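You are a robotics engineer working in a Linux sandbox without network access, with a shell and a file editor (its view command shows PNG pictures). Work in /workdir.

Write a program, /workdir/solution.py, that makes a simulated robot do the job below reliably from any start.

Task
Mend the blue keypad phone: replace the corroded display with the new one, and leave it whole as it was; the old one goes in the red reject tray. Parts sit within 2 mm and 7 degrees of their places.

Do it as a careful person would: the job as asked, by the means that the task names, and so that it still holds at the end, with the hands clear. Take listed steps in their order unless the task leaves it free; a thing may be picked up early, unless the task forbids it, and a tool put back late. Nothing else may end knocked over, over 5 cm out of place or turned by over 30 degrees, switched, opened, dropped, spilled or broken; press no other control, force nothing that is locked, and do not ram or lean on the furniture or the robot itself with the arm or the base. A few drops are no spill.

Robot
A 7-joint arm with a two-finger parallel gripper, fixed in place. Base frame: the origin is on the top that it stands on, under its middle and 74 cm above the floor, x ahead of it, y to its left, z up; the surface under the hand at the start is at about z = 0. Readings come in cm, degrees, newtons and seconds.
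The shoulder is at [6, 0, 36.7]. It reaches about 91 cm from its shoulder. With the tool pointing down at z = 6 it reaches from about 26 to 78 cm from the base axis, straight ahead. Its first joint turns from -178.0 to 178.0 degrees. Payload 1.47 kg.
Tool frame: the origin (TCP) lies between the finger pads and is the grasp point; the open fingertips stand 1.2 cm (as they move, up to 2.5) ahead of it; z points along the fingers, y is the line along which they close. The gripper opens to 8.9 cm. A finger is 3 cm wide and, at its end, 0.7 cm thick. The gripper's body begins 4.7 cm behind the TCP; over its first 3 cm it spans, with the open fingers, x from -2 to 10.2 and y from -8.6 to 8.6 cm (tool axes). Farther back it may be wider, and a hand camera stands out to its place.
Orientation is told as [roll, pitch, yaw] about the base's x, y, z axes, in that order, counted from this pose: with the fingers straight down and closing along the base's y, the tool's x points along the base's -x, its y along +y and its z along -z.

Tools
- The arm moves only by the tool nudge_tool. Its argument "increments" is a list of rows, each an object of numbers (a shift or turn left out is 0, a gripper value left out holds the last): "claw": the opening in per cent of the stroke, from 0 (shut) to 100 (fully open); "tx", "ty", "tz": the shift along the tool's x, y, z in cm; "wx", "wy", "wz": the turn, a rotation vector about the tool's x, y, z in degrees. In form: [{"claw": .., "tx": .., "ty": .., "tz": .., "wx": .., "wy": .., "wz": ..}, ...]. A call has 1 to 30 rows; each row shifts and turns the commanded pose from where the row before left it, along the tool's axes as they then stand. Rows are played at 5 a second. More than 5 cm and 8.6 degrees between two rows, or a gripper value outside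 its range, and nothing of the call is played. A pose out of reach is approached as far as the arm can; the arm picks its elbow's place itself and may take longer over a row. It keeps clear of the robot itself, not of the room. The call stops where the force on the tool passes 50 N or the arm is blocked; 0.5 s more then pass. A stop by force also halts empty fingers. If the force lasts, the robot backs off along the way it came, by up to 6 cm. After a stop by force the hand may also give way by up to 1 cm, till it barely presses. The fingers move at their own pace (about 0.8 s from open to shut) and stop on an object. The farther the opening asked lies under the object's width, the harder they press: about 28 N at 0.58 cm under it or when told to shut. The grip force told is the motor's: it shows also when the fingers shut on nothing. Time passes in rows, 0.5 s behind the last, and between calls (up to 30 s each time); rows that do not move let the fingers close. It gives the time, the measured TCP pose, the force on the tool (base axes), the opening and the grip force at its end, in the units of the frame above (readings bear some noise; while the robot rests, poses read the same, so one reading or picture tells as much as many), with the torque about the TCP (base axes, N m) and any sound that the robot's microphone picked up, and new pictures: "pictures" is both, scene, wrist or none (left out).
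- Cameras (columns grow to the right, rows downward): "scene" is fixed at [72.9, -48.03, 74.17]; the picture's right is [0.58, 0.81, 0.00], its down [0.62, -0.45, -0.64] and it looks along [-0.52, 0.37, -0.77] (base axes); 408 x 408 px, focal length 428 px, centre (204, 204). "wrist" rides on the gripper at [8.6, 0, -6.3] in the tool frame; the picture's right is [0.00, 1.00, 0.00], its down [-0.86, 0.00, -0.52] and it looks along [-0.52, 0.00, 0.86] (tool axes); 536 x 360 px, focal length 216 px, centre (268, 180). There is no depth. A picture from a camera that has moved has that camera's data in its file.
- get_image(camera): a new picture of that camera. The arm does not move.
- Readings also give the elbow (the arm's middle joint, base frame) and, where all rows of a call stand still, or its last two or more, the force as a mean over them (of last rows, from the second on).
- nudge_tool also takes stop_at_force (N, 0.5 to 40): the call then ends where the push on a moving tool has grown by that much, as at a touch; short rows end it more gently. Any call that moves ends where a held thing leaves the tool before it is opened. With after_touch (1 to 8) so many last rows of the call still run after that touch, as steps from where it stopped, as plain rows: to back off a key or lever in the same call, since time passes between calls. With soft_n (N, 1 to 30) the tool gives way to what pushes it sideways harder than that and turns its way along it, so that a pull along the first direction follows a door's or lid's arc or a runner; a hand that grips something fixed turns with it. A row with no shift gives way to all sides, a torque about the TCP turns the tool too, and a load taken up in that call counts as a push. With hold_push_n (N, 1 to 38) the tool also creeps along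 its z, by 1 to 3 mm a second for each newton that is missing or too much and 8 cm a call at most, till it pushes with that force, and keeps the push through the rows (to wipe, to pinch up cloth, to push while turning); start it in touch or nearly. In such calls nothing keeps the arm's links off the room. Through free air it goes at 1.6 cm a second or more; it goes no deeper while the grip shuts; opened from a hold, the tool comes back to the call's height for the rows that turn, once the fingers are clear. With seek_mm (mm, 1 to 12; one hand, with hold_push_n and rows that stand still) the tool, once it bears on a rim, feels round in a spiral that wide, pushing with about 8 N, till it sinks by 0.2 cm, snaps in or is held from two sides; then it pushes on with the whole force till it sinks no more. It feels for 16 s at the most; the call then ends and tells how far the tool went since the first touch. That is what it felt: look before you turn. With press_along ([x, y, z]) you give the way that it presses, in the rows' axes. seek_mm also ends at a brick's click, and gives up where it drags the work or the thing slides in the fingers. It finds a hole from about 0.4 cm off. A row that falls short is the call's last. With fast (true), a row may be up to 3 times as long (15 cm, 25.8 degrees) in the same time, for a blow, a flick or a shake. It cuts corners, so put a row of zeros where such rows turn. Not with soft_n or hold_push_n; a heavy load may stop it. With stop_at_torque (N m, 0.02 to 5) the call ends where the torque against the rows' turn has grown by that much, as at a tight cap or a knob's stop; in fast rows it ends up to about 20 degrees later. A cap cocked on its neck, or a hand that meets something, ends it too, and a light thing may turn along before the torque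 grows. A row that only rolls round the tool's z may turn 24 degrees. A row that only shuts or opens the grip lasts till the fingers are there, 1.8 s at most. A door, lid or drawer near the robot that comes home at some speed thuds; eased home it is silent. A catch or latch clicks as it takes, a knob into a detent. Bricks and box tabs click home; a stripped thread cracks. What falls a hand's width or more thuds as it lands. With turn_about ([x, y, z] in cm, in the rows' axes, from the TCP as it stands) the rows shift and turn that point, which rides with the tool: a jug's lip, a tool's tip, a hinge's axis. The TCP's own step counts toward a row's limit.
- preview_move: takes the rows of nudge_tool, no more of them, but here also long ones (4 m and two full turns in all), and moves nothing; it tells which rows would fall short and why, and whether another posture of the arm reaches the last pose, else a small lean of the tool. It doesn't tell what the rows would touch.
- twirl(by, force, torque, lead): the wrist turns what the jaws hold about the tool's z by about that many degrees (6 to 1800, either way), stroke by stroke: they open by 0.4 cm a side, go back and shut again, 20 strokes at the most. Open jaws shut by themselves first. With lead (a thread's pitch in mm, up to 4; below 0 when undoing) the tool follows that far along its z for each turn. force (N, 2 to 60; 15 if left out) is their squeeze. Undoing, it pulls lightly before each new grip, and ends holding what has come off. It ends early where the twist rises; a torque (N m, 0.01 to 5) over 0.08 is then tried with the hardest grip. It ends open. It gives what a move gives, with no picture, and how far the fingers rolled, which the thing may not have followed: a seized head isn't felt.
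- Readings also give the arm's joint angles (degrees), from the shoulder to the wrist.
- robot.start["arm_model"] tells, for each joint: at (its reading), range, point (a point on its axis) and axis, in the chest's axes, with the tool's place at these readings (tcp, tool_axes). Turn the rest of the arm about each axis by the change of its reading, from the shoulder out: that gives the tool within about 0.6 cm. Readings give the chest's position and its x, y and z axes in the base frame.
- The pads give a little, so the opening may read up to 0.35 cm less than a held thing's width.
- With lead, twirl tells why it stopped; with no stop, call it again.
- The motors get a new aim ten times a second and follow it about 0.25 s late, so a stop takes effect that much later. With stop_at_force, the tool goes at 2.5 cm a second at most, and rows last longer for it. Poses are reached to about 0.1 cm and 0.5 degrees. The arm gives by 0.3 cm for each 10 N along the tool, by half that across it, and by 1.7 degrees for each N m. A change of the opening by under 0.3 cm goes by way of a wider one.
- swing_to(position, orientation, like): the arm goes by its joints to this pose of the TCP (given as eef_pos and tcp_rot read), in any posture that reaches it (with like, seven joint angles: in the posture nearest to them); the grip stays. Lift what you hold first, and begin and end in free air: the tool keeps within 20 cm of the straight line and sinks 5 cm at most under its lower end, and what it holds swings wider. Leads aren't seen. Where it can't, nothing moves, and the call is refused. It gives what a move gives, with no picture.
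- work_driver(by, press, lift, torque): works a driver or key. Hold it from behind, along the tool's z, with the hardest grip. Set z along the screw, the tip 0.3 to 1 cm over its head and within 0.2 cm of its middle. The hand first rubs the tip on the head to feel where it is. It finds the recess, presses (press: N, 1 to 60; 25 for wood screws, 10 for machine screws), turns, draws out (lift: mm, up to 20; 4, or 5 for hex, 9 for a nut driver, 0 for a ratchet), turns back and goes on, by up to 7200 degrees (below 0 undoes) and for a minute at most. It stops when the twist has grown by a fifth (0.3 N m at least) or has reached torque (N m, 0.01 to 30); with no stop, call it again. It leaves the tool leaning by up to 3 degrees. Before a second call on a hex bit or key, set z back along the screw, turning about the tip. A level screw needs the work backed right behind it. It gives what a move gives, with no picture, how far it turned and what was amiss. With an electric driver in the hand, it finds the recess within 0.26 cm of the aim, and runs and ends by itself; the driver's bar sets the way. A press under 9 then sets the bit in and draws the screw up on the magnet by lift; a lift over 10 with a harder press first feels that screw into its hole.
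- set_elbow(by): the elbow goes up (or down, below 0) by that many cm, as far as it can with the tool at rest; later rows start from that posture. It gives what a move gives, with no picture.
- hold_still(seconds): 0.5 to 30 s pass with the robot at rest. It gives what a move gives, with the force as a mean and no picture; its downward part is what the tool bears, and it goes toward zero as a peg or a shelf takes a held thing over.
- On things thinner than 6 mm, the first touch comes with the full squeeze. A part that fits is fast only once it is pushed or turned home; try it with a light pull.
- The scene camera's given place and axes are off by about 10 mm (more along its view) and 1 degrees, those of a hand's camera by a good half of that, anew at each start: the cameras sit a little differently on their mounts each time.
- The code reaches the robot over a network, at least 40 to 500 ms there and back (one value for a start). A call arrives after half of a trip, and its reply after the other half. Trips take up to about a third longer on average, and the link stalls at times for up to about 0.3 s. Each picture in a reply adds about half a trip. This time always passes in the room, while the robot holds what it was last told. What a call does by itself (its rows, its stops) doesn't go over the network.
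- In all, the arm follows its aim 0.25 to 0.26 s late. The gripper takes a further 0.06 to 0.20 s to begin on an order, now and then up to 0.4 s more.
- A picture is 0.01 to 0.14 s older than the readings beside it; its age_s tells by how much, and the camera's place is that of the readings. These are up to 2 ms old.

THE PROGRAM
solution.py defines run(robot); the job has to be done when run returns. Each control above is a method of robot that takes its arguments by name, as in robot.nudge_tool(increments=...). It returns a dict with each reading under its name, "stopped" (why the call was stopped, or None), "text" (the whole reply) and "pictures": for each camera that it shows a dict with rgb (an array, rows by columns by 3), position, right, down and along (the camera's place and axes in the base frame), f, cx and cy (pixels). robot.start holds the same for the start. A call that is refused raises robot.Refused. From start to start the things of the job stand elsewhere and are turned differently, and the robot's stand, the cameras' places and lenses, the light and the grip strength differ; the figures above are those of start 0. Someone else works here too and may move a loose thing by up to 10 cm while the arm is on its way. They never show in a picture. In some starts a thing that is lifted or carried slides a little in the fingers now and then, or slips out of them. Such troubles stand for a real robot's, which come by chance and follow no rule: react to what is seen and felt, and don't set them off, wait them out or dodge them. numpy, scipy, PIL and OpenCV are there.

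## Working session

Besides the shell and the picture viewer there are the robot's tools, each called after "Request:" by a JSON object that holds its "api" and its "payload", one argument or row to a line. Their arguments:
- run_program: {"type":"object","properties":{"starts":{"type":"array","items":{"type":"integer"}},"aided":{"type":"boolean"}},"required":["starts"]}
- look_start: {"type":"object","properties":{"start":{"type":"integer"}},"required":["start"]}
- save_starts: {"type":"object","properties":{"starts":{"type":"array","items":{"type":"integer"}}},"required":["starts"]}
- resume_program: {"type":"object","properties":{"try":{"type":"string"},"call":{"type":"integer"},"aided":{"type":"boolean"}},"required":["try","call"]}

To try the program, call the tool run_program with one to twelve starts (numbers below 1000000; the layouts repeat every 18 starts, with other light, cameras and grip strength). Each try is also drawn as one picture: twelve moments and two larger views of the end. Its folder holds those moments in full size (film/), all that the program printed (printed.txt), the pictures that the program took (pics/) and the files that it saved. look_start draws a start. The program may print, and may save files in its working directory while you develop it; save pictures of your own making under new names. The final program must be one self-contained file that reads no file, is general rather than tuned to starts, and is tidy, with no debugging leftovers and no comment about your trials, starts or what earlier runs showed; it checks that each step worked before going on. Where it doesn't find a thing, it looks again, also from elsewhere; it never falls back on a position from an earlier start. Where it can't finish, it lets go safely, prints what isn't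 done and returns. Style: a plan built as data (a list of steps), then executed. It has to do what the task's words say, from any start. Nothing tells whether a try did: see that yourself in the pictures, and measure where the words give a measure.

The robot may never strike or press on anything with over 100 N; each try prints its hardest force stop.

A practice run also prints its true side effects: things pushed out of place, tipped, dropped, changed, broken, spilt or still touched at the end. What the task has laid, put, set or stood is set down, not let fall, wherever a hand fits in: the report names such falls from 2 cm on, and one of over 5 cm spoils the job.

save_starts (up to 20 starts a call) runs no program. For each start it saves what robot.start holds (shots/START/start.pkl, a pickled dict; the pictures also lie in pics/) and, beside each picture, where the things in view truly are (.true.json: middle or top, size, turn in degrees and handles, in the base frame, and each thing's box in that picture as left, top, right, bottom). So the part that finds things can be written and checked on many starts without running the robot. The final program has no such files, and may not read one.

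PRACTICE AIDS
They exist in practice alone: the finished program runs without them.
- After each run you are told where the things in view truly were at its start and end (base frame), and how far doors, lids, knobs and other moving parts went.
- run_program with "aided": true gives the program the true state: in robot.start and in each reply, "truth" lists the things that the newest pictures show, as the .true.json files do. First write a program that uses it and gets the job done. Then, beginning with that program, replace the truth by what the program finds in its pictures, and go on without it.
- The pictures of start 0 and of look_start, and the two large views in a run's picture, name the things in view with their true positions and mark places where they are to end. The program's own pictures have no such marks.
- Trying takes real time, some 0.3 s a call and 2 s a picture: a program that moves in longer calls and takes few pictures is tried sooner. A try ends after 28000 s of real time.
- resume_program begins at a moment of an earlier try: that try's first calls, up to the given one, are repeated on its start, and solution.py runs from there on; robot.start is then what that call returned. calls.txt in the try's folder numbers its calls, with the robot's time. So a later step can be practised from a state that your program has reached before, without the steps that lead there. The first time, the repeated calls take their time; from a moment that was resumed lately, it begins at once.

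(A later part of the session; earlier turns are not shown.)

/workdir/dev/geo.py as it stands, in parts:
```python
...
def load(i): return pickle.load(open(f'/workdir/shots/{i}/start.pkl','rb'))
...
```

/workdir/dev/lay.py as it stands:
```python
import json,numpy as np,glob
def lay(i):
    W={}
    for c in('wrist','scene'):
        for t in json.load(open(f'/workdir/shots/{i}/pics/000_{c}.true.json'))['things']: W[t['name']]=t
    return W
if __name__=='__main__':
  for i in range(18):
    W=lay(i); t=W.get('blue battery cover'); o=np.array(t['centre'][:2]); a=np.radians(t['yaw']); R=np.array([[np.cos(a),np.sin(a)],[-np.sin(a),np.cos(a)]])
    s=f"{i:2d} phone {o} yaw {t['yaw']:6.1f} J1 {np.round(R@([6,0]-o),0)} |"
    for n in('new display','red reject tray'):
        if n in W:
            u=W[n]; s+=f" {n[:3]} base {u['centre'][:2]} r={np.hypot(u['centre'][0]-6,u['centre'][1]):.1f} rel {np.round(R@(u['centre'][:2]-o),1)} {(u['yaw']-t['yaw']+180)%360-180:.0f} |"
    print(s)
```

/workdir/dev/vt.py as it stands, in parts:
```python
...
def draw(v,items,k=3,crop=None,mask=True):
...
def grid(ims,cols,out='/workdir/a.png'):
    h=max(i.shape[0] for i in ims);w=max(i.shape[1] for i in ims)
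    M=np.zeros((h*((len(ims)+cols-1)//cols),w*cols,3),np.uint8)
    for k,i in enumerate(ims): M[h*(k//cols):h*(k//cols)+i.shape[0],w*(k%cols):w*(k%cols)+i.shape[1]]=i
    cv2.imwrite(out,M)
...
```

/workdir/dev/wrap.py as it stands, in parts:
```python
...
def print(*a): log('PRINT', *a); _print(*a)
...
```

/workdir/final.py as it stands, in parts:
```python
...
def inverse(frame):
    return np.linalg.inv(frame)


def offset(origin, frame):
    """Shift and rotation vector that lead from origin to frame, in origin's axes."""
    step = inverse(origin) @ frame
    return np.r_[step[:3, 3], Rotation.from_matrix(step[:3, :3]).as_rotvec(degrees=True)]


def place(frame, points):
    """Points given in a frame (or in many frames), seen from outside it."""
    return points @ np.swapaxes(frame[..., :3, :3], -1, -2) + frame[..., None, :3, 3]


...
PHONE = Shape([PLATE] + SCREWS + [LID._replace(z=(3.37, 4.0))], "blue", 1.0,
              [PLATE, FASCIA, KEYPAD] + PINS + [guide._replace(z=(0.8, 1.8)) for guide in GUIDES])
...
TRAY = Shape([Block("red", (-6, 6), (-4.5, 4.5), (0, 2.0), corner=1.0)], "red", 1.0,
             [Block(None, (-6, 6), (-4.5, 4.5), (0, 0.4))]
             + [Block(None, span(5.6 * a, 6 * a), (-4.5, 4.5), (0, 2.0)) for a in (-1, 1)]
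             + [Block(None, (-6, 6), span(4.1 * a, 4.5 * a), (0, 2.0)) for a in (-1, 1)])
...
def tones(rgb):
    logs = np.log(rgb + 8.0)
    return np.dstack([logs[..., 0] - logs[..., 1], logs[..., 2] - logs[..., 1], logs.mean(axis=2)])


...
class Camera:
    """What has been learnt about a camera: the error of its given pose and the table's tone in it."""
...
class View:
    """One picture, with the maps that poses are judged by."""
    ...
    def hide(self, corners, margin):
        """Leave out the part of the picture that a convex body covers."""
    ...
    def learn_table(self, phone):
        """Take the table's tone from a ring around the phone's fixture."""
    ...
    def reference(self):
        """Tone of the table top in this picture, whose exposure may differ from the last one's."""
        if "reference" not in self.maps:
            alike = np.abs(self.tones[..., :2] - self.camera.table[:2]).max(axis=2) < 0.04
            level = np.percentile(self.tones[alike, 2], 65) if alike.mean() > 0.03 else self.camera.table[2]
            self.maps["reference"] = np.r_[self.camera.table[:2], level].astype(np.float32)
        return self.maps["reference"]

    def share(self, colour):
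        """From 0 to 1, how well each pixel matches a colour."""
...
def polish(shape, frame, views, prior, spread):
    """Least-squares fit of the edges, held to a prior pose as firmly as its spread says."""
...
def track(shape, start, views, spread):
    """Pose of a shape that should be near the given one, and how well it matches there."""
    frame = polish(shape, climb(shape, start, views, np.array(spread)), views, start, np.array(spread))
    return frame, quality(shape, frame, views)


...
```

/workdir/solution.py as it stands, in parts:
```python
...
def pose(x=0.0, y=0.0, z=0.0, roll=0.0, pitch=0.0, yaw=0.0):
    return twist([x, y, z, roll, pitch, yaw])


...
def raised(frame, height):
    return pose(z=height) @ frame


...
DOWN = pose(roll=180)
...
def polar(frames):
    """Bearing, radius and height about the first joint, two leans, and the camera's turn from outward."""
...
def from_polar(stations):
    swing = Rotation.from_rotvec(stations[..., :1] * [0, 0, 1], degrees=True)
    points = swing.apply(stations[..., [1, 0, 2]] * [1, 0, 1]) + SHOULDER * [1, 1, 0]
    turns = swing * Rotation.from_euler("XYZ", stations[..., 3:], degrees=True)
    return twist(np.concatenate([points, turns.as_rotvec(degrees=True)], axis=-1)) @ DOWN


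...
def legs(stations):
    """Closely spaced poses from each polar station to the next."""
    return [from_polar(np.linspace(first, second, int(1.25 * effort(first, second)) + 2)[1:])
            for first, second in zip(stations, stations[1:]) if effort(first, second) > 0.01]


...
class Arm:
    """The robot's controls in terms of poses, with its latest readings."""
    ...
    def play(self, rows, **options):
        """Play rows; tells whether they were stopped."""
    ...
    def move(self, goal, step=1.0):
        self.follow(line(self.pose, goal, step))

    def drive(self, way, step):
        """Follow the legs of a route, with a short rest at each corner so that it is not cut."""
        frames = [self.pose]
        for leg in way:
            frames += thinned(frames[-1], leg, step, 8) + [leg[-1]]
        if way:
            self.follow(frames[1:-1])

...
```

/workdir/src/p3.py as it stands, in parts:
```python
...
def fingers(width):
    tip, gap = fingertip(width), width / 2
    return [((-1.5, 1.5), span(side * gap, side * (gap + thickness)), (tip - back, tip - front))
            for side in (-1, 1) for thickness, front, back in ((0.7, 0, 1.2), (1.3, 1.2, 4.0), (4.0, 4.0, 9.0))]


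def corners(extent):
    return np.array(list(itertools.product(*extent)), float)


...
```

```bash
cd /workdir && tail -n +13 runs/027*/log.txt
```

```text
   like [  18.73  -16.72    0.    130.3     0.     58.94 -161.27] [ 0.01  0.    0.05  0.   -0.1   0.  ]
unwound 2.2 [  19.6  -14.    -0.9  132.7   -0.2   61.3 -161.1] [ 4.08 -1.03 66.56] [ 18.73  39.39  32.12  -0.03  -0.09 161.27]
go 8.0 [  2.9 -14.3  14.7 132.4   4.3  61.7  -3.7] [ 3.53  1.04 66.05] [18.71 39.4  32.14  0.2   0.2   0.09]
   like [ 18.71 -13.83   0.   132.4    0.    61.53  -0.09] [-0.   -0.02 -0.01 -0.   -0.   -0.1 ]
unwound 9.1 [ 15.8 -13.8   2.7 132.4   0.9  61.6  -1. ] [ 3.88 -0.68 66.29] [18.74 39.4  32.15  0.2   0.2   0.16]
go 11.1 [ 18.6  -0.9  -0.1 171.2   0.5   9.7  -0.4] [10.52  1.48 66.31] [18.46 25.87  8.97  0.1  -0.1  -0.06]
   like [ 18.46  -0.9    0.   171.2    0.     9.7    0.06] [ 0.01 -0.01 -0.01  0.    0.1  -0.1 ]
unwound 11.8 [ 18.6  -1.   -0.1 171.2   0.4   9.6  -0.4] [10.52  1.48 66.31] [18.47 25.88  8.98  0.1  -0.2   0.03]
go 12.6 [ 18.7  -7.1   0.2 178.8   0.6   8.   -0.1] [ 7.47  0.72 66.35] [18.82 21.91  9.01  0.1  -0.3  -0.42]
   like [ 18.82  -7.1    0.   178.8    0.     8.     0.42] [ 0.03  0.01 -0.01  0.   -0.1   0.  ]
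unwound 13.4 [ 18.8  -7.1   0.1 178.7   0.6   8.2  -0.2] [ 7.47  0.72 66.35] [18.8  21.94  9.02  0.1  -0.2  -0.4 ]
go 15.1 [ 46.1  -6.7  10.6 178.3   8.3   8.4  -5. ] [ 6.4   1.61 66.41] [53.63 22.01  8.99 -0.    0.   -0.23]
REFUSED it found no way there; nothing moved
   like [ 53.63  -6.59   0.   178.3    0.     8.31   0.23] [0. 0. 0. 0. 0. 0.]
unwound 15.1 [ 46.1  -6.7  10.6 178.3   8.3   8.4  -5. ] [ 6.4   1.61 66.41] [53.63 22.01  8.99 -0.    0.   -0.23]
go 16.9 [ 22.4   4.4  -3.6 163.3   0.5  12.1  -0.3] [12.9   2.25 65.52] [18.56 30.    9.03 -0.2  -0.2   0.04]
   like [ 18.56   4.39   0.   163.3    0.    12.1   -0.04] [-0.02 -0.02 -0.    0.    0.   -0.1 ]
unwound 17.8 [ 22.5   4.4  -3.6 163.4   0.3  12.   -0.1] [12.9   2.25 65.52] [18.59 29.98  9.03 -0.2  -0.2   0.11]
go 19.8 [ 17.8  29.7  -8.9 121.1   8.7  29.9  34.2] [24.28  4.75 59.49] [  8.68  50.04   8.96  -0.09   0.21 -40.28]
   like [  8.68  29.34   0.   121.1    0.    29.56  40.28] [ 0.   -0.    0.03  0.    0.2  -0.1 ]
unwound 20.7 [  9.1  29.3  -0.4 121.4   0.   29.4  40.2] [24.19  3.03 59.75] [  8.68  50.04   8.93  -0.22   0.05 -40.18]
go 24.5 [ -2.   -1.2  21.6 171.2   2.7   9.8 -41.8] [10.42  1.94 66.11] [18.76 25.94  9.05  0.05 -0.22 39.94]
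   like [ 18.76  -1.12   0.   171.2    0.     9.79 -39.94] [ 0.02  0.01  0.   -0.   -0.1   0.1 ]
unwound 25.6 [ -2.   -1.1  21.6 171.1   2.6   9.9 -41.5] [10.44  1.89 65.8 ] [18.76 25.96  9.05 -0.01 -0.14 39.84]
above [-0.03 -0.03  0.93 -0.1   0.1   0.13]
  creep 27.4 [ 0.04  0.02  0.77 -0.1   0.1   0.13]
  creep 28.3 [-0.    0.02  0.66 -0.1   0.1   0.23]
  creep 29.3 [-0.06 -0.08  0.54 -0.1   0.1   0.13]
  creep 30.2 [ 0.06  0.1   0.4  -0.    0.1   0.23]
  creep 31.2 [-0.07 -0.07  0.33 -0.1   0.1   0.13]
  creep 32.1 [ 0.1  -0.01  0.19 -0.1   0.1   0.13]
above [-0.03  0.08  0.94 -0.1   0.2  -0.37]
  creep 33.9 [-0.01 -0.05  0.81 -0.1   0.1  -0.27]
  creep 34.8 [-0.   -0.02  0.68 -0.1   0.1  -0.37]
  creep 35.8 [ 0.01 -0.02  0.56 -0.1   0.1  -0.37]
  creep 36.7 [ 0.01 -0.03  0.44 -0.1   0.1  -0.37]
  creep 37.7 [-0.03  0.02  0.29  0.    0.1  -0.27]
  creep 38.7 [-0.01  0.03  0.18 -0.1   0.1  -0.37]
after 38.7 [ -3.2   2.   20.4 170.6  -5.2   7.3 -36.8] [12.26  1.49 65.71] [18.8  26.    8.18 -0.01 -0.14 40.3 ]
go 41.2 [  5.2   5.8  12.2 161.1  -4.5  13.3  23. ] [13.95  1.77 65.25] [ 18.74  31.04   9.05   0.22   0.03 -19.94]
   like [ 18.74   5.67   0.   161.1    0.    13.26  19.94] [-0.01  0.01  0.01 -0.   -0.   -0.1 ]
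unwound 42.2 [ 12.1   5.7   6.  161.2  -1.8  13.2  20.9] [13.86  2.12 65.44] [ 18.73  31.02   9.04   0.22   0.03 -19.83]
above [ 0.05  0.01  0.94  0.2  -0.1  -0.17]
  creep 44.0 [-0.03 -0.03  0.81  0.2  -0.1  -0.17]
  creep 44.9 [-0.03 -0.    0.61  0.2  -0.1  -0.17]
  creep 45.9 [-0.06 -0.01  0.5   0.2  -0.1  -0.17]
  creep 46.8 [ 0.14  0.04  0.42  0.2  -0.1  -0.17]
  creep 47.8 [-0.04 -0.01  0.35  0.2  -0.1  -0.17]
  creep 48.7 [ 0.    0.05  0.19  0.2  -0.1  -0.17]
above [-0.02 -0.04  0.84 -0.1   0.4   0.33]
  creep 50.4 [-0.02  0.03  0.73 -0.1   0.3   0.33]
  creep 51.4 [-0.02  0.02  0.62 -0.1   0.3   0.33]
  creep 52.3 [-0.01  0.03  0.52 -0.1   0.3   0.33]
  creep 53.3 [ 0.09 -0.04  0.43 -0.1   0.3   0.33]
  creep 54.2 [-0.08  0.02  0.33 -0.1   0.3   0.33]
  creep 55.2 [-0.03 -0.    0.19 -0.1   0.3   0.33]
after 55.2 [ 19.1   7.9  -0.4 161.3  -0.8  10.5  21.1] [14.7   3.18 64.75] [ 18.74  30.97   8.19  -0.2   -0.25 -20.34]
go 57.2 [ 20.2  -5.3  -2.1 176.5  -1.9   8.6  61. ] [ 8.4   0.97 66.1 ] [ 18.64  23.03   9.01  -0.09  -0.05 -59.54]
   like [ 18.64  -5.3    0.   176.5    0.     8.6   59.54] [ 0.02 -0.02  0.    0.   -0.    0.  ]
unwound 58.0 [ 20.2  -5.2  -2.2 176.5  -1.8   8.7  60.8] [ 8.7   0.75 66.17] [ 18.62  23.06   9.01  -0.09  -0.05 -59.52]
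above [-0.03  0.03  0.9  -0.    0.1   0.13]
  creep 59.7 [-0.07 -0.06  0.79 -0.    0.1   0.13]
  creep 60.7 [ 0.04  0.04  0.68 -0.    0.1   0.13]
  creep 61.6 [ 0.04 -0.01  0.56 -0.    0.1   0.13]
  creep 62.6 [ 0.04 -0.02  0.43 -0.    0.1   0.13]
  creep 63.5 [ 0.03 -0.03  0.32 -0.    0.1   0.13]
  creep 64.5 [-0.09  0.03  0.19 -0.    0.1   0.13]
above [-0.04 -0.01  0.91 -0.    0.1   0.13]
  creep 66.2 [ 0.08 -0.07  0.79 -0.    0.1   0.13]
  creep 67.2 [ 0.04  0.06  0.64 -0.    0.1   0.13]
  creep 68.1 [-0.01 -0.03  0.53 -0.    0.1   0.13]
  creep 69.1 [-0.01  0.    0.42 -0.    0.1   0.13]
  creep 70.0 [-0.02 -0.01  0.32 -0.    0.1   0.13]
  creep 71.0 [-0.   -0.01  0.21 -0.    0.1   0.13]
after 71.0 [ 20.2  -2.1  -1.9 176.2  -1.5   5.9  61.2] [10.19  1.29 65.99] [ 18.72  23.     8.21  -0.09  -0.05 -60.12]
```

```bash
cd /workdir && cat > dev/e19.py <<'E'
import pickle
def run(robot):
    np.set_printoptions(precision=3, suppress=True, linewidth=200)
    f=open('log.txt','w')
    def L(*x): print(*x,file=f,flush=True)
    arm=Arm(robot); last={}
    rd=arm.read
    def read(r): last.update(r); rd(r)
    arm.read=read; last.update(robot.start)
    goal=pose(35,-10,8)@DOWN
    arm.drive(legs([polar(arm.pose),polar(raised(goal,15)),polar(goal)]),4.5)
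    out=[]
    def shot(tag):
        o=robot.get_image(camera='wrist'); p=o['pictures']['wrist']
        out.append((tag,p,arm.pose,dict(last))); L(tag,arm.pose[:3,3],last['tcp_rot'],np.array(p['position']),last['joint angles'],o.get('eef_pos'))
    shot('a')
    for k in range(2): arm.play([{}]); shot('rest')
    for k in range(6): arm.play([dict(tz=-.3)]*2+[dict(tz=.3)]*2); shot('peck')
    for k in range(8): arm.play([dict(tz=.1)],stop_at_force=2.5); shot('down')
    for k in range(8): arm.play([dict(ty=.03)]); shot('side')
    for k in range(6): arm.play([dict(ty=.04*(-1)**k),dict(tz=.12)],stop_at_force=2.5); shot('zig')
    pickle.dump(out,open('out.pkl','wb'))
E
cat src/p[1-3].py dev/e19.py > solution.py
```

```text
(no output)
```

Request:
{"api": "run_program", "payload": {
  "starts": [0],
  "aided": true
}}

```text
start 0: the program ran to its end; ended at 40 s after 63 calls; force stops 0; side effects: none; picture: runs/028_start0/film.png
truly, at the start (base frame, cm): new display middle [54.2, -9.5, 1.6], turned 17.0 degrees; phone fascia middle [35.0, -10.0, 2.2], turned 0.0 degrees; grey inner housing middle [35.0, -10.0, 2.7], turned 0.0 degrees; blue battery cover middle [35.0, -10.0, 3.7], turned 0.0 degrees; tray top [16.5, -15.5, 0.4], turned -7.0 degrees; red reject tray middle [16.5, -15.5, 1.0], turned -7.0 degrees; small parts board middle [54.2, -9.5, 0.7], turned 17.0 degrees; leaflet middle [36.0, 11.2, 13.3], turned 0.0 degrees
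truly, at the end (base frame, cm): new display middle [54.2, -9.5, 1.6], turned 17.0 degrees; phone fascia middle [35.0, -10.0, 2.2], turned 0.0 degrees; grey inner housing middle [35.0, -10.0, 2.7], turned 0.0 degrees; blue battery cover middle [35.0, -10.0, 3.7], turned 0.0 degrees; tray top [16.5, -15.5, 0.4], turned -7.0 degrees; red reject tray middle [16.5, -15.5, 1.0], turned -7.0 degrees; small parts board middle [54.2, -9.5, 0.7], turned 17.0 degrees; leaflet middle [36.0, 11.2, 13.3], turned 0.0 degrees
```

```bash
cd /workdir && cat runs/028*/log.txt; cat > dev/t7.py <<'E'
exec(open('/workdir/dev/vt.py').read())
np.set_printoptions(precision=3)
out=pickle.load(open(glob.glob('/workdir/runs/028*/out.pkl')[0],'rb'))
cam=Camera(); P=pose(35,-10,0); G0=None
for tag,p,T,last in out:
    v=View(p,cam)
    for b in fingers(8.9): v.hide(place(T,corners(b)),4)
    if G0 is None:
        v.learn_table(P); G0=v.given.copy(); T0=T
        F0=track(PHONE,P,[v],(.8,.8,.5,1,1,2))[0]
    G=v.given.copy(); v.given=G0.copy(); v.given[:3,3]=G[:3,3]
    F=polish(PHONE,F0,[v],F0,np.array([1,1,1,2,2,2.]))
    E=F0@inverse(F)@v.given   # where the camera really is
    rel=inverse(T0)@G0; Tt=E@inverse(rel)
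    print(tag,'read',T[:3,3]-T0[:3,3],'camgiven',G[:3,3]-G0[:3,3],'seen tcp',Tt[:3,3]-T0[:3,3],'rot read',offset(T0,T)[3:],'given',offset(G0,G)[3:],'seen',offset(T0,Tt)[3:])
E
python dev/t7.py
```

```text
a [ 34.98 -10.04   8.07] [-0.2, 0.1, -179.9] [ 43.6  -10.07  14.44] [-4.2, 8.1, -12.4, 161.5, 10.5, 10.8, -26.9] None
rest [ 34.98 -10.02   8.06] [-0.1, 0.2, -179.9] [ 43.56 -10.03  14.43] [-4.1, 8.1, -12.4, 161.6, 10.5, 10.5, -26.8] None
rest [ 34.99 -10.03   8.06] [-0.1, 0.2, -179.9] [ 43.57 -10.03  14.43] [-4.1, 8.1, -12.4, 161.6, 10.5, 10.5, -26.8] None
peck [ 34.98 -10.01   8.07] [-0.1, 0.2, -179.9] [ 43.56 -10.02  14.44] [-4.1, 8.1, -12.4, 161.6, 10.5, 10.5, -26.8] None
peck [ 34.95 -10.01   8.14] [-0.1, 0.2, -179.9] [ 43.53 -10.02  14.47] [-4.0, 7.9, -12.6, 161.7, 10.3, 10.6, -26.7] None
peck [ 34.97 -10.04   8.1 ] [-0.1, 0.2, -179.9] [ 43.54 -10.04  14.44] [-4.1, 8.0, -12.5, 161.6, 10.4, 10.6, -26.8] None
peck [ 34.95 -10.02   8.11] [-0.1, 0.2, -179.9] [ 43.52 -10.03  14.44] [-4.0, 7.9, -12.6, 161.7, 10.4, 10.6, -26.8] None
peck [ 35.03 -10.07   8.17] [-0.1, 0.2, -179.9] [ 43.59 -10.11  14.51] [-4.0, 7.9, -12.7, 161.5, 10.3, 10.8, -26.8] None
peck [ 34.97 -10.07   8.13] [-0.1, 0.2, -179.9] [ 43.54 -10.08  14.47] [-4.0, 7.9, -12.7, 161.6, 10.4, 10.6, -26.9] None
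down [ 34.93 -10.06   8.  ] [-0.1, 0.2, -179.9] [ 43.52 -10.09  14.34] [-4.2, 8.2, -12.4, 161.6, 10.8, 10.4, -27.2] None
down [ 34.93 -10.05   7.91] [-0.1, 0.1, -179.9] [ 43.53 -10.08  14.25] [-4.3, 8.5, -12.1, 161.6, 11.2, 10.2, -27.4] None
down [ 34.92 -10.05   7.79] [-0.1, 0.1, -179.9] [ 43.51 -10.09  14.16] [-4.5, 8.8, -11.9, 161.5, 11.5, 10.0, -27.7] None
down [ 34.95 -10.04   7.71] [-0.1, 0.2, -179.9] [ 43.53 -10.07  14.05] [-4.7, 9.1, -11.6, 161.4, 11.9, 9.7, -27.9] None
down [ 34.95 -10.05   7.6 ] [-0.1, 0.2, -179.9] [ 43.54 -10.06  13.94] [-4.9, 9.4, -11.3, 161.4, 12.2, 9.5, -28.2] None
down [ 34.96 -10.04   7.51] [-0.1, 0.2, -179.9] [ 43.54 -10.08  13.86] [-5.1, 9.6, -11.0, 161.3, 12.5, 9.3, -28.5] None
down [ 34.96 -10.09   7.39] [-0.1, 0.2, -179.9] [ 43.53 -10.1   13.73] [-5.3, 9.9, -10.7, 161.3, 12.9, 9.0, -28.7] None
down [ 34.95 -10.05   7.3 ] [-0.1, 0.2, -179.9] [ 43.53 -10.1   13.63] [-5.5, 10.2, -10.5, 161.2, 13.2, 8.8, -29.0] None
side [ 34.96 -10.04   7.31] [-0.1, 0.2, -179.9] [ 43.54 -10.09  13.64] [-5.5, 10.2, -10.5, 161.2, 13.2, 8.8, -28.9] None
side [ 34.96 -10.04   7.31] [-0.1, 0.2, -179.9] [ 43.53 -10.09  13.64] [-5.5, 10.2, -10.5, 161.2, 13.2, 8.8, -28.9] None
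side [ 34.91 -10.15   7.3 ] [-0.1, 0.2, -179.9] [ 43.45 -10.16  13.64] [-5.7, 10.2, -10.4, 161.3, 13.3, 8.8, -29.2] None
side [ 34.92 -10.14   7.3 ] [-0.1, 0.2, -179.9] [ 43.46 -10.15  13.64] [-5.6, 10.2, -10.5, 161.3, 13.2, 8.8, -29.1] None
side [ 35.   -10.19   7.29] [-0.1, 0.2, -179.9] [ 43.54 -10.21  13.66] [-5.7, 10.3, -10.4, 161.1, 13.3, 8.9, -29.2] None
side [ 34.99 -10.18   7.29] [-0.1, 0.2, -179.9] [ 43.54 -10.2   13.66] [-5.7, 10.3, -10.5, 161.1, 13.3, 8.9, -29.2] None
side [ 35.   -10.18   7.29] [-0.1, 0.2, -179.9] [ 43.54 -10.2   13.66] [-5.7, 10.3, -10.5, 161.1, 13.3, 8.9, -29.2] None
side [ 35.   -10.18   7.29] [-0.1, 0.2, -179.9] [ 43.54 -10.2   13.66] [-5.7, 10.3, -10.5, 161.1, 13.3, 8.9, -29.2] None
zig [ 35.02 -10.35   7.17] [-0.1, 0.2, -179.9] [ 43.58 -10.38  13.52] [-6.1, 10.7, -10.2, 160.9, 13.6, 8.8, -29.7] None
zig [ 34.99 -10.19   7.08] [-0.1, 0.2, -179.9] [ 43.55 -10.22  13.43] [-6.2, 10.9, -9.8, 161.0, 13.9, 8.4, -29.7] None
zig [ 34.99 -10.24   6.98] [-0.1, 0.2, -179.9] [ 43.55 -10.27  13.31] [-6.5, 11.1, -9.5, 160.9, 14.2, 8.2, -30.0] None
zig [ 35.   -10.24   6.87] [-0.1, 0.2, -179.9] [ 43.55 -10.29  13.23] [-6.7, 11.4, -9.2, 160.8, 14.5, 8.0, -30.2] None
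zig [ 34.98 -10.34   6.75] [-0.1, 0.2, -179.9] [ 43.54 -10.36  13.06] [-7.2, 11.9, -8.8, 160.7, 14.9, 7.7, -30.7] None
zig [ 34.95 -10.33   6.61] [-0.1, 0.2, -179.9] [ 43.53 -10.33  12.93] [-7.5, 12.2, -8.5, 160.6, 15.2, 7.5, -30.9] None
a read [0. 0. 0.] camgiven [0. 0. 0.] seen tcp [ 0.001  0.005 -0.   ] rot read [-0. -0.  0.] given [-0. -0.  0.] seen [-0.033 -0.01   0.001]
rest read [ 0.    0.02 -0.01] camgiven [-0.04  0.04 -0.01] seen tcp [-0.017  0.029 -0.011] rot read [-0.1  0.1 -0. ] given [ 0.033  0.049 -0.015] seen [-0.05   0.017 -0.063]
rest read [ 0.01  0.01 -0.01] camgiven [-0.03  0.04 -0.01] seen tcp [-0.008  0.031 -0.006] rot read [-0.1  0.1 -0. ] given [ 0.038  0.049 -0.015] seen [-0.073  0.008 -0.052]
peck read [0.   0.03 0.  ] camgiven [-0.04  0.05  0.  ] seen tcp [-0.032  0.054 -0.007] rot read [-0.1  0.1 -0. ] given [0.046 0.04  0.011] seen [-0.077  0.098 -0.007]
peck read [-0.03  0.03  0.07] camgiven [-0.07  0.05  0.03] seen tcp [-0.055  0.04   0.052] rot read [-0.1  0.1 -0. ] given [0.048 0.045 0.025] seen [-0.067  0.047 -0.015]
peck read [-0.01  0.    0.03] camgiven [-0.06  0.03  0.  ] seen tcp [-0.018  0.005  0.028] rot read [-0.1  0.1 -0. ] given [0.046 0.051 0.017] seen [-0.029 -0.079 -0.028]
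peck read [-0.03  0.02  0.04] camgiven [-0.08  0.04  0.  ] seen tcp [-0.056  0.025  0.031] rot read [-0.1  0.1 -0. ] given [0.046 0.047 0.022] seen [-0.044  0.03  -0.025]
peck read [ 0.05 -0.03  0.1 ] camgiven [-0.01 -0.04  0.07] seen tcp [ 0.034 -0.043  0.087] rot read [-0.1  0.1 -0. ] given [0.03  0.046 0.013] seen [-0.01  -0.022 -0.051]
peck read [-0.01 -0.03  0.06] camgiven [-0.06 -0.01  0.03] seen tcp [-0.037 -0.01   0.043] rot read [-0.1  0.1 -0. ] given [0.041 0.064 0.024] seen [-0.055  0.032 -0.031]
down read [-0.05 -0.02 -0.07] camgiven [-0.08 -0.02 -0.1 ] seen tcp [-0.061 -0.01  -0.07 ] rot read [-0.1  0.1 -0. ] given [ 0.008  0.056 -0.003] seen [-0.042 -0.013 -0.058]
down read [-0.05 -0.01 -0.16] camgiven [-0.07 -0.01 -0.19] seen tcp [-0.05  -0.002 -0.179] rot read [-0.1  0.   0. ] given [-0.005  0.046 -0.002] seen [-0.062 -0.112 -0.024]
down read [-0.06 -0.01 -0.28] camgiven [-0.09 -0.02 -0.28] seen tcp [-0.06   0.003 -0.285] rot read [-0.1  0.   0. ] given [0.013 0.018 0.009] seen [-0.083 -0.006 -0.035]
down read [-0.03  0.   -0.36] camgiven [-0.07  0.   -0.39] seen tcp [-0.044  0.008 -0.384] rot read [-0.1  0.1 -0. ] given [ 0.016  0.044 -0.019] seen [-0.075 -0.042 -0.034]
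down read [-0.03 -0.01 -0.47] camgiven [-0.06  0.01 -0.5 ] seen tcp [-0.05   0.003 -0.482] rot read [-0.1  0.1 -0. ] given [ 0.033  0.056 -0.016] seen [-0.049  0.079 -0.057]
down read [-0.02  0.   -0.56] camgiven [-0.06 -0.01 -0.58] seen tcp [-0.037  0.006 -0.59 ] rot read [-0.1  0.1 -0. ] given [ 0.041  0.064 -0.01 ] seen [-0.102  0.048 -0.053]
down read [-0.02 -0.05 -0.68] camgiven [-0.07 -0.03 -0.71] seen tcp [-0.045 -0.001 -0.692] rot read [-0.1  0.1 -0. ] given [0.04  0.048 0.017] seen [-0.104  0.104 -0.032]
down read [-0.03 -0.01 -0.77] camgiven [-0.07 -0.03 -0.81] seen tcp [-0.032 -0.015 -0.789] rot read [-0.1  0.1 -0. ] given [-0.     0.048  0.014] seen [-0.044 -0.004 -0.024]
side read [-0.02  0.   -0.76] camgiven [-0.06 -0.02 -0.8 ] seen tcp [-0.022  0.002 -0.78 ] rot read [-0.1  0.1 -0. ] given [ 0.013  0.06  -0.004] seen [-0.086 -0.04  -0.043]
side read [-0.02  0.   -0.76] camgiven [-0.07 -0.02 -0.8 ] seen tcp [-0.025  0.003 -0.782] rot read [-0.1  0.1 -0. ] given [ 0.008  0.062 -0.004] seen [-0.094 -0.03  -0.042]
side read [-0.07 -0.11 -0.77] camgiven [-0.15 -0.09 -0.8 ] seen tcp [-0.11  -0.097 -0.802] rot read [-0.1  0.1 -0. ] given [0.021 0.034 0.016] seen [-0.028  0.12  -0.047]
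side read [-0.06 -0.1  -0.77] camgiven [-0.14 -0.08 -0.8 ] seen tcp [-0.103 -0.088 -0.803] rot read [-0.1  0.1 -0. ] given [0.021 0.05  0.004] seen [-0.029  0.111 -0.053]
side read [ 0.02 -0.15 -0.78] camgiven [-0.06 -0.14 -0.78] seen tcp [-0.015 -0.15  -0.802] rot read [-0.1  0.1 -0. ] given [ 0.041  0.057 -0.009] seen [-0.052  0.118 -0.036]
side read [ 0.01 -0.14 -0.78] camgiven [-0.06 -0.13 -0.78] seen tcp [-0.014 -0.137 -0.793] rot read [-0.1  0.1 -0. ] given [ 0.041  0.064 -0.01 ] seen [-0.092  0.027 -0.046]
side read [ 0.02 -0.14 -0.78] camgiven [-0.06 -0.13 -0.78] seen tcp [-0.013 -0.137 -0.795] rot read [-0.1  0.1 -0. ] given [ 0.041  0.064 -0.01 ] seen [-0.095  0.032 -0.039]
side read [ 0.02 -0.14 -0.78] camgiven [-0.06 -0.13 -0.78] seen tcp [-0.013 -0.14  -0.794] rot read [-0.1  0.1 -0. ] given [ 0.041  0.064 -0.013] seen [-0.079  0.025 -0.041]
zig read [ 0.04 -0.31 -0.9 ] camgiven [-0.02 -0.31 -0.92] seen tcp [ 0.019 -0.301 -0.899] rot read [-0.1  0.1 -0. ] given [0.021 0.039 0.014] seen [-0.009  0.03  -0.042]
zig read [ 0.01 -0.15 -0.99] camgiven [-0.05 -0.15 -1.01] seen tcp [-0.017 -0.14  -1.005] rot read [-0.1  0.1 -0. ] given [ 0.021  0.051 -0.032] seen [-0.089  0.068 -0.054]
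zig read [ 0.01 -0.2  -1.09] camgiven [-0.05 -0.2  -1.13] seen tcp [-0.021 -0.189 -1.108] rot read [-0.1  0.1 -0. ] given [ 0.033  0.035 -0.008] seen [-0.09   0.085 -0.048]
zig read [ 0.02 -0.2  -1.2 ] camgiven [-0.05 -0.22 -1.21] seen tcp [-0.015 -0.187 -1.217] rot read [-0.1  0.1 -0. ] given [ 0.013  0.041 -0.019] seen [-0.109  0.084 -0.05 ]
zig read [ 0.   -0.3  -1.32] camgiven [-0.06 -0.29 -1.38] seen tcp [-0.028 -0.272 -1.369] rot read [-0.1  0.1 -0. ] given [0.018 0.035 0.007] seen [-0.02   0.142 -0.024]
zig read [-0.03 -0.29 -1.46] camgiven [-0.07 -0.26 -1.51] seen tcp [-0.016 -0.275 -1.473] rot read [-0.1  0.1 -0. ] given [0.013 0.041 0.015] seen [-0.023  0.005 -0.024]
```

```bash
cd /workdir && cat > dev/e20.py <<'E'
def run(robot):
    np.set_printoptions(precision=2, suppress=True, linewidth=200)
    f=open('log.txt','w')
    def L(*x): print(*x,file=f,flush=True)
    arm=Arm(robot); s=polar(arm.pose)
    for r,psi in((26,40),(31,-20),(23,-60)):
        goal=from_polar(np.array([s[0],r,8,0,0,psi]))
        arm.drive(legs([polar(arm.pose),polar(raised(goal,2))]),4.5)
        def miss(): return arm.pose[:3,3]-goal[:3,3]
        for step,n in((.1,3),(.05,6),(.03,10),(.1,3)):
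            arm.move(raised(goal,1.5)@pose(x=.3,y=.2)); arm.move(raised(goal,.9)); out=[miss()[:2]]
            arm.play([dict(tz=step)]*n,stop_at_force=2.5); out.append(miss()[:2])
            for k in range(3):
                e=offset(arm.pose,raised(goal,.6))
                arm.play([dict(tx=e[0],ty=e[1],tz=-.3)]+[dict(tz=step)]*n,stop_at_force=2.5); out.append(miss()[:2])
            out.append('|')
            for k in range(2):
                arm.play([dict(tz=step)]*n,stop_at_force=2.5); out.append(miss()[:2])
            L(r,step,*out,miss()[2].round(2))
E
cat src/p[1-3].py dev/e20.py > solution.py
```

```text
(no output)
```

Request:
{"api": "run_program", "payload": {
  "starts": [0,3],
  "aided": true
}}

```text
start 0: the program ran to its end; ended at 161 s after 99 calls; force stops 0; side effects: none; picture: runs/029_start0/film.png
truly, at the start (base frame, cm): new display middle [54.2, -9.5, 1.6], turned 17.0 degrees; phone fascia middle [35.0, -10.0, 2.2], turned 0.0 degrees; grey inner housing middle [35.0, -10.0, 2.7], turned 0.0 degrees; blue battery cover middle [35.0, -10.0, 3.7], turned 0.0 degrees; tray top [16.5, -15.5, 0.4], turned -7.0 degrees; red reject tray middle [16.5, -15.5, 1.0], turned -7.0 degrees; small parts board middle [54.2, -9.5, 0.7], turned 17.0 degrees; leaflet middle [36.0, 11.2, 13.3], turned 0.0 degrees
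truly, at the end (base frame, cm): new display middle [54.2, -9.5, 1.6], turned 17.0 degrees; phone fascia middle [35.0, -10.0, 2.2], turned 0.0 degrees; grey inner housing middle [35.0, -10.0, 2.7], turned 0.0 degrees; blue battery cover middle [35.0, -10.0, 3.7], turned 0.0 degrees; tray top [16.5, -15.5, 0.4], turned -7.0 degrees; red reject tray middle [16.5, -15.5, 1.0], turned -7.0 degrees; leaflet middle [36.0, 11.2, 13.3], turned 0.0 degrees; small parts board middle [54.2, -9.5, 0.7], turned 17.0 degrees

start 3: the program ran to its end; ended at 158 s after 99 calls; force stops 0; side effects: none; picture: runs/029_start3/film.png
truly, at the start (base frame, cm): new display middle [-4.5, -16.7, 1.6], turned 120.0 degrees; phone fascia middle [10.6, -24.7, 2.2], turned 135.0 degrees; grey inner housing middle [10.6, -24.7, 2.7], turned 135.0 degrees; blue battery cover middle [10.6, -24.7, 3.7], turned 135.0 degrees; tray top [25.2, -35.2, 0.4], turned 106.0 degrees; leaflet middle [-4.4, -40.3, 13.3], turned 135.0 degrees; small parts board middle [-4.5, -16.7, 0.7], turned 120.0 degrees; red reject tray middle [25.2, -35.2, 1.0], turned 106.0 degrees
truly, at the end (base frame, cm): new display middle [-4.5, -16.7, 1.6], turned 120.0 degrees; phone fascia middle [10.6, -24.7, 2.2], turned 135.0 degrees; grey inner housing middle [10.6, -24.7, 2.7], turned 135.0 degrees; blue battery cover middle [10.6, -24.7, 3.7], turned 135.0 degrees; tray top [25.2, -35.2, 0.4], turned 106.0 degrees; small parts board middle [-4.5, -16.7, 0.7], turned 120.0 degrees; leaflet middle [-7.1, -41.9, 13.3], turned 137.0 degrees; red reject tray middle [25.2, -35.2, 1.0], turned 106.0 degrees
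```

```bash
cd /workdir && cat runs/029*/log.txt
```

```text
26 0.1 [ 0.06 -0.05] [ 0.02 -0.05] [ 0.03 -0.03] [-0.    0.08] [-0.   -0.07] | [-0.03 -0.09] [-0.01 -0.08] 0.13
26 0.05 [-0.02 -0.03] [-0.02 -0.03] [0.01 0.05] [-0.01  0.04] [ 0.03 -0.08] | [ 0.02 -0.04] [-0.   -0.05] -0.06
26 0.03 [0.01 0.04] [0.01 0.01] [0.01 0.03] [-0.02 -0.07] [ 0.02 -0.  ] | [-0.    0.04] [0.01 0.03] 0.05
26 0.1 [-0.05 -0.09] [ 0.09 -0.01] [-0.06 -0.03] [-0.03  0.03] [ 0.07 -0.05] | [ 0.06 -0.01] [ 0.06 -0.04] 0.09
31 0.1 [-0.07  0.  ] [ 0.01 -0.03] [-0.08  0.08] [ 0.04 -0.01] [0.03 0.  ] | [0.04 0.  ] [0.02 0.  ] 0.08
31 0.05 [-0.01 -0.07] [ 0.03 -0.05] [-0.05  0.  ] [0.04 0.02] [-0.07  0.  ] | [-0.05 -0.04] [-0.06 -0.02] -0.02
31 0.03 [-0.07 -0.06] [-0.06 -0.03] [0.02 0.04] [-0.03 -0.07] [0.03 0.04] | [0.04 0.06] [0.04 0.04] -0.01
31 0.1 [-0.06  0.03] [-0.02 -0.03] [0.03 0.09] [-0.06 -0.01] [0.05 0.01] | [ 0.05 -0.01] [0.03 0.03] 0.04
23 0.1 [-0.04  0.02] [-0.01  0.01] [-0.01  0.01] [0.01 0.01] [ 0.02 -0.01] | [ 0.03 -0.  ] [-0.03 -0.01] 0.01
23 0.05 [-0.04 -0.  ] [-0.06  0.01] [ 0.03 -0.07] [-0.06  0.06] [ 0.02 -0.01] | [ 0.03 -0.01] [ 0.02 -0.01] 0.07
23 0.03 [ 0.01 -0.  ] [-0.01  0.01] [ 0.04 -0.06] [-0.05  0.04] [ 0. -0.] | [-0.02  0.04] [-0.01  0.01] 0.05
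23 0.1 [-0.05 -0.  ] [-0.04  0.04] [ 0.01 -0.04] [ 0.02 -0.02] [-0.03  0.01] | [-0.05 -0.02] [-0.07  0.04] -0.02
26 0.1 [-0.02  0.03] [0.04 0.01] [-0.   -0.06] [-0.01  0.02] [-0.03  0.05] | [0.08 0.01] [-0.05  0.  ] 0.04
26 0.05 [0.09 0.09] [0.06 0.05] [-0.03 -0.03] [0.02 0.02] [0.04 0.01] | [-0.    0.06] [0.02 0.06] -0.14
26 0.03 [-0.04  0.01] [0.01 0.01] [0.02 0.01] [-0.02 -0.04] [-0.02 -0.03] | [-0.   -0.04] [-0.02 -0.03] 0.08
26 0.1 [-0.03  0.02] [-0.01  0.03] [ 0.07 -0.1 ] [-0.04  0.01] [-0.03  0.03] | [0.04 0.06] [0.04 0.03] -0.01
31 0.1 [-0.02 -0.01] [-0.02  0.06] [-0.05 -0.01] [0.06 0.03] [ 0.04 -0.08] | [ 0.01 -0.06] [ 0.04 -0.04] 1.07
31 0.05 [-0.13  0.08] [-0.07  0.  ] [-0.03  0.04] [ 0.03 -0.01] [ 0.04 -0.01] | [ 0.01 -0.02] [0.02 0.02] 0.7
31 0.03 [-0.1   0.03] [-0.1   0.05] [0.03 0.11] [-0.05 -0.12] [ 0.08 -0.01] | [0.   0.02] [0.09 0.05] 0.37
31 0.1 [-0.06 -0.01] [-0.04 -0.02] [-0.05  0.  ] [0.04 0.  ] [-0.07 -0.05] | [-0.02  0.01] [-0.02  0.05] 0.55
23 0.1 [-0.02  0.01] [-0.04  0.04] [ 0.05 -0.02] [-0.03  0.03] [ 0.02 -0.04] | [ 0.02 -0.04] [ 0.02 -0.03] 0.03
23 0.05 [ 0.03 -0.06] [ 0.05 -0.01] [-0.02  0.02] [-0.02  0.01] [ 0.08 -0.01] | [ 0.04 -0.02] [ 0.06 -0.03] 0.01
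23 0.03 [-0.01  0.1 ] [-0.04  0.09] [ 0.05 -0.  ] [-0.02  0.01] [0.02 0.03] | [-0.   -0.01] [0.02 0.01] 0.0
23 0.1 [-0.07 -0.03] [-0.02 -0.02] [-0.03 -0.06] [0.03 0.04] [0.01 0.03] | [ 0.02 -0.01] [-0.01  0.03] 0.02
```

```bash
cd /workdir && cat > solution.py <<'E'
def run(robot):
    print(robot.start['text'])
    r=robot.hold_still(seconds=0.5); print(r['text'])
    r=robot.get_image(camera='wrist')
    print([t for t in r['truth'] if 'display' in t['name']])
E
```

```text
(no output)
```

Request:
{"api": "resume_program", "payload": {
  "try": "023_start16",
  "call": 158,
  "aided": true
}}

```text
start 16: the program ran to its end; ended at 227 s after 2 calls; force stops 0; side effects: kp display is still touched; picture: runs/030_start16/film.png
truly, at the start (base frame, cm): new display middle [56.5, 7.8, 1.6], turned -32.0 degrees; phone fascia middle [35.0, 10.0, 2.2], turned 0.0 degrees; grey inner housing middle [35.0, 10.0, 2.7], turned 0.0 degrees; blue battery cover middle [35.0, 10.0, 3.7], turned 0.0 degrees; tray top [16.5, 14.2, 0.4], turned 15.0 degrees; leaflet middle [35.0, 32.4, 13.3], turned 0.0 degrees; small parts board middle [56.5, 7.8, 0.7], turned -32.0 degrees; red reject tray middle [16.5, 14.2, 1.0], turned 15.0 degrees
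truly, at the end (base frame, cm): keypad middle [37.6, 10.0, 2.2], turned 0.0 degrees; new display middle [32.0, 9.9, 2.4], turned 0.0 degrees; red circuit board middle [35.6, -2.0, 2.2], turned 1.0 degrees; round speaker middle [31.7, -2.1, 2.4], turned -1.0 degrees; purple keypad-phone battery middle [35.4, -2.1, 1.7], turned 0.0 degrees; phone fascia middle [35.0, 10.0, 2.2], turned 0.0 degrees; grey inner housing middle [33.6, -2.1, 0.9], turned 0.0 degrees; blue battery cover middle [49.7, -0.6, 0.4], turned 0.0 degrees; corroded display middle [16.7, 13.7, 0.7], turned -164.0 degrees; tray top [16.5, 14.1, 0.4], turned 15.0 degrees; red reject tray middle [16.5, 14.1, 1.0], turned 15.0 degrees; leaflet middle [35.0, 32.4, 13.3], turned 0.0 degrees; small parts board middle [56.5, 7.8, 0.7], turned -32.0 degrees
t: 226.2
eef_pos: [31.91, 9.7, 4.94]
tcp_rot: [-0.1, 0.4, 179.9]
contact_force: [-0.6, -1.4, 5.5]
mean force: [0.03, -1.39, 3.8]
wrist_torque: [0.08, 0.07, 0.01]
width: 3.34
finger_force: 3.3
joint angles: [79.3, 63.1, -70.3, 148.9, -87.9, -57.1, 114.5]
elbow: [15.93, 25.33, 48.57]
joints allow a turn about the tool's z of: [60.0, -290.0]
chest position: [-0.01, 0.02, 36.7]
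chest axes: [[1.0, 0.0, 0.0001], [0.0, 1.0, 0.0], [-0.0001, 0.0, 1.0]]
t: 227.2
eef_pos: [31.91, 9.7, 4.94]
tcp_rot: [-0.1, 0.4, 179.9]
contact_force: [-0.1, -2.2, 6.2]
mean force: [-0.33, -2.23, 5.5]
wrist_torque: [0.05, 0.06, 0.0]
width: 3.34
finger_force: 2.9
joint angles: [79.3, 63.1, -70.3, 148.9, -87.9, -57.1, 114.5]
elbow: [15.93, 25.33, 48.57]
chest position: [-0.01, 0.02, 36.7]
chest axes: [[1.0, 0.0, 0.0001], [0.0, 1.0, 0.0], [-0.0001, 0.0, 1.0]]
[{'name': 'new display', 'centre': [32.0, 9.9, 2.4], 'size': [4.4, 3.8, 0.5], 'yaw': 0.0, 'tilt': 6, 'foot_top_z': [1.9, 2.8]}, {'name': 'corroded display', 'centre': [16.7, 13.7, 0.7], 'size': [4.4, 3.8, 0.5], 'yaw': -164.0, 'tilt': 0, 'foot_top_z': [0.4, 0.9]}]
```

```bash
cd /workdir && ls runs/030_start16/pics; python - <<'E'
import cv2,glob,pickle,numpy as np
fs=sorted(glob.glob('runs/030_start16/pics/*wrist.png'))
a=cv2.imread(fs[-1]); ims=[a]+[pickle.load(open(f'runs/023_start16/{n}.pkl','rb'))['pic']['rgb'][...,::-1] for n in (105,113,116)]
ims=[cv2.resize(np.ascontiguousarray(i[60:300,140:400]),None,fx=2.6,fy=2.6,interpolation=cv2.INTER_CUBIC) for i in ims]
cv2.imwrite('a.png',np.vstack([np.hstack(ims[:2]),np.hstack(ims[2:])]))
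E
```

```text
192_wrist.json
192_wrist.png
```

View /workdir/a.png

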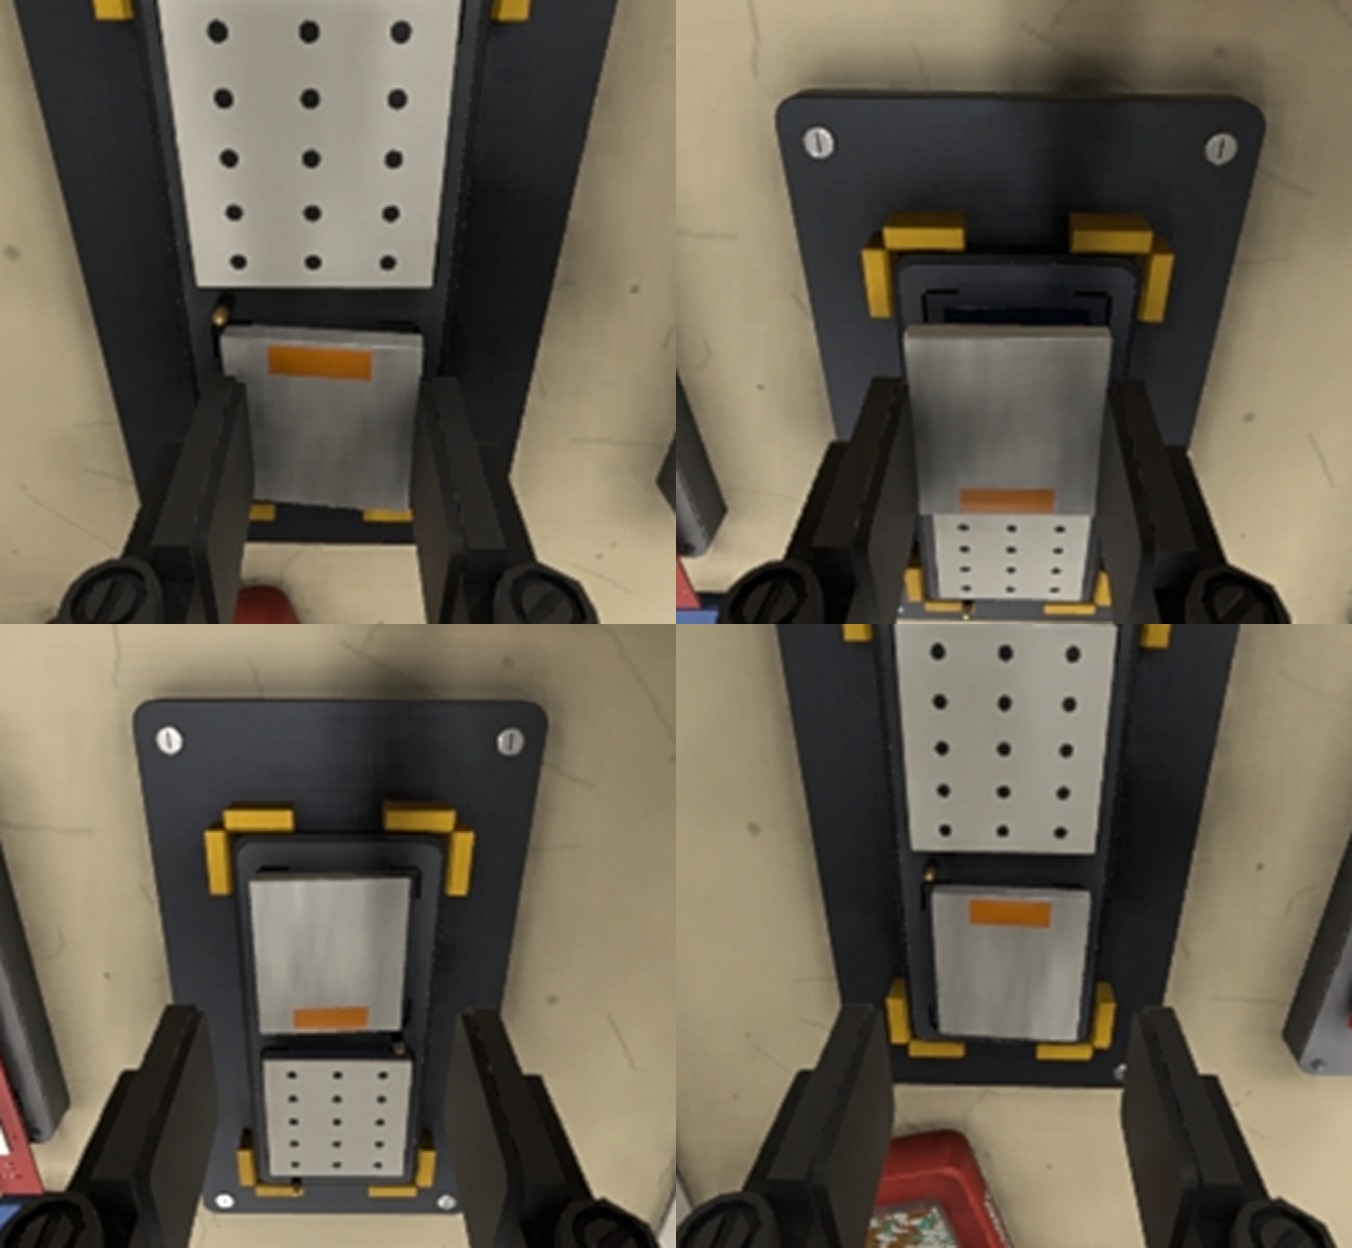

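```bash
cd /workdir && cat >> dev/vt.py <<'E'
def rv(f,hide_load=False):
    d=pickle.load(open(f,'rb')); cam=Camera(); cam.error=d['error']; cam.table=d['table']; v=View(d['pic'],cam); v.d=d; v.tool=d['pose']; v.name=f
    v.truth={t['name']:t for t in d.get('truth') or []}
    for b in fingers(d['width']): v.hide(place(v.tool,corners(b)),4)
    return v
E
cat > dev/t8.py <<'E'
exec(open('/workdir/dev/vt.py').read())
ims=[]
for n in (75,84,87,22):
    v=rv(f'/workdir/runs/023_start16/{n:03d}.pkl'); T=v.d['things']['reject tray']
    print(n,v.camera.table,v.reference(), v.tones.mean(axis=(0,1)))
    ims.append(draw(v,[(TRAY,T)] if T is not None else [],k=1))
    ims.append(cv2.cvtColor((v.share('red')*255).astype(np.uint8),cv2.COLOR_GRAY2BGR))
    for p in ((20,20),(20,500),(340,20),(340,500),(100,268),(180,268),(60,268)): print('  ',p,v.rgb[p],v.tones[p]-v.reference())
grid(ims,2)
E
python dev/t8.py
```

```text
75 [ 0.08 -0.2   5.13] [ 0.08 -0.2   5.37] [ 0.03 -0.05  4.32]
   (20, 20) [77.53 77.   75.97] [-0.07  0.19 -0.93]
   (20, 500) [52.52 50.69 48.69] [-0.05  0.16 -1.3 ]
   (340, 20) [77.71 17.65 13.31] [ 1.13  0.01 -1.79]
   (340, 500) [129.84 120.81 110.12] [-0.01  0.11 -0.52]
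   (100, 268) [68.94 67.83 66.03] [-0.06  0.17 -1.05]
   (180, 268) [79.06 77.95 76.12] [-0.07  0.18 -0.92]
   (60, 268) [50.22 49.94 47.72] [-0.07  0.16 -1.33]
84 [ 0.08 -0.2   5.13] [ 0.08 -0.2   5.27] [ 0.07 -0.08  4.01]
   (20, 20) [47.49 46.41 45.44] [-0.06  0.18 -1.27]
   (20, 500) [30.72 28.78 27.87] [-0.03  0.17 -1.65]
   (340, 20) [142.58  69.71  62.63] [ 0.58  0.1  -0.73]
   (340, 500) [156.78 145.48 131.19] [-0.01  0.1  -0.24]
   (100, 268) [35.81 34.84 33.87] [-0.06  0.17 -1.51]
   (180, 268) [45.05 43.06 42.78] [-0.04  0.19 -1.32]
   (60, 268) [29.14 28.25 27.31] [-0.05  0.17 -1.68]
87 [ 0.08 -0.2   5.13] [ 0.08 -0.2   5.03] [ 0.11 -0.12  4.33]
   (20, 20) [145.95 139.18 126.06] [-0.03  0.1  -0.06]
   (20, 500) [184.55 170.56 140.76] [-0.    0.01  0.12]
   (340, 20) [45.94 45.83 42.77] [-0.08  0.14 -1.07]
   (340, 500) [142.16 135.81 127.24] [-0.04  0.14 -0.07]
   (100, 268) [127.49 114.96  90.49] [ 0.02 -0.02 -0.26]
   (180, 268) [86.66 26.81 21.31] [ 0.92  0.03 -1.21]
   (60, 268) [110.32 101.01  80.54] [ 0.   -0.01 -0.38]
22 [ 0.08 -0.2   5.13] [ 0.08 -0.2   5.08] [ 0.1 -0.1  4.4]
   (20, 20) [181.28 174.06 161.75] [-0.04  0.13  0.11]
   (20, 500) [190.34 175.47 145.42] [-0.    0.02  0.1 ]
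   (340, 20) [50.22 49.77 46.97] [-0.07  0.15 -1.04]
   (340, 500) [140.28 133.83 125.14] [-0.03  0.13 -0.13]
   (100, 268) [159.53 146.17 118.25] [ 0.   -0.   -0.08]
   (180, 268) [73.3  21.47 16.19] [ 0.94  0.   -1.42]
   (60, 268) [152.3  140.64 114.02] [-0.    0.   -0.12]
```

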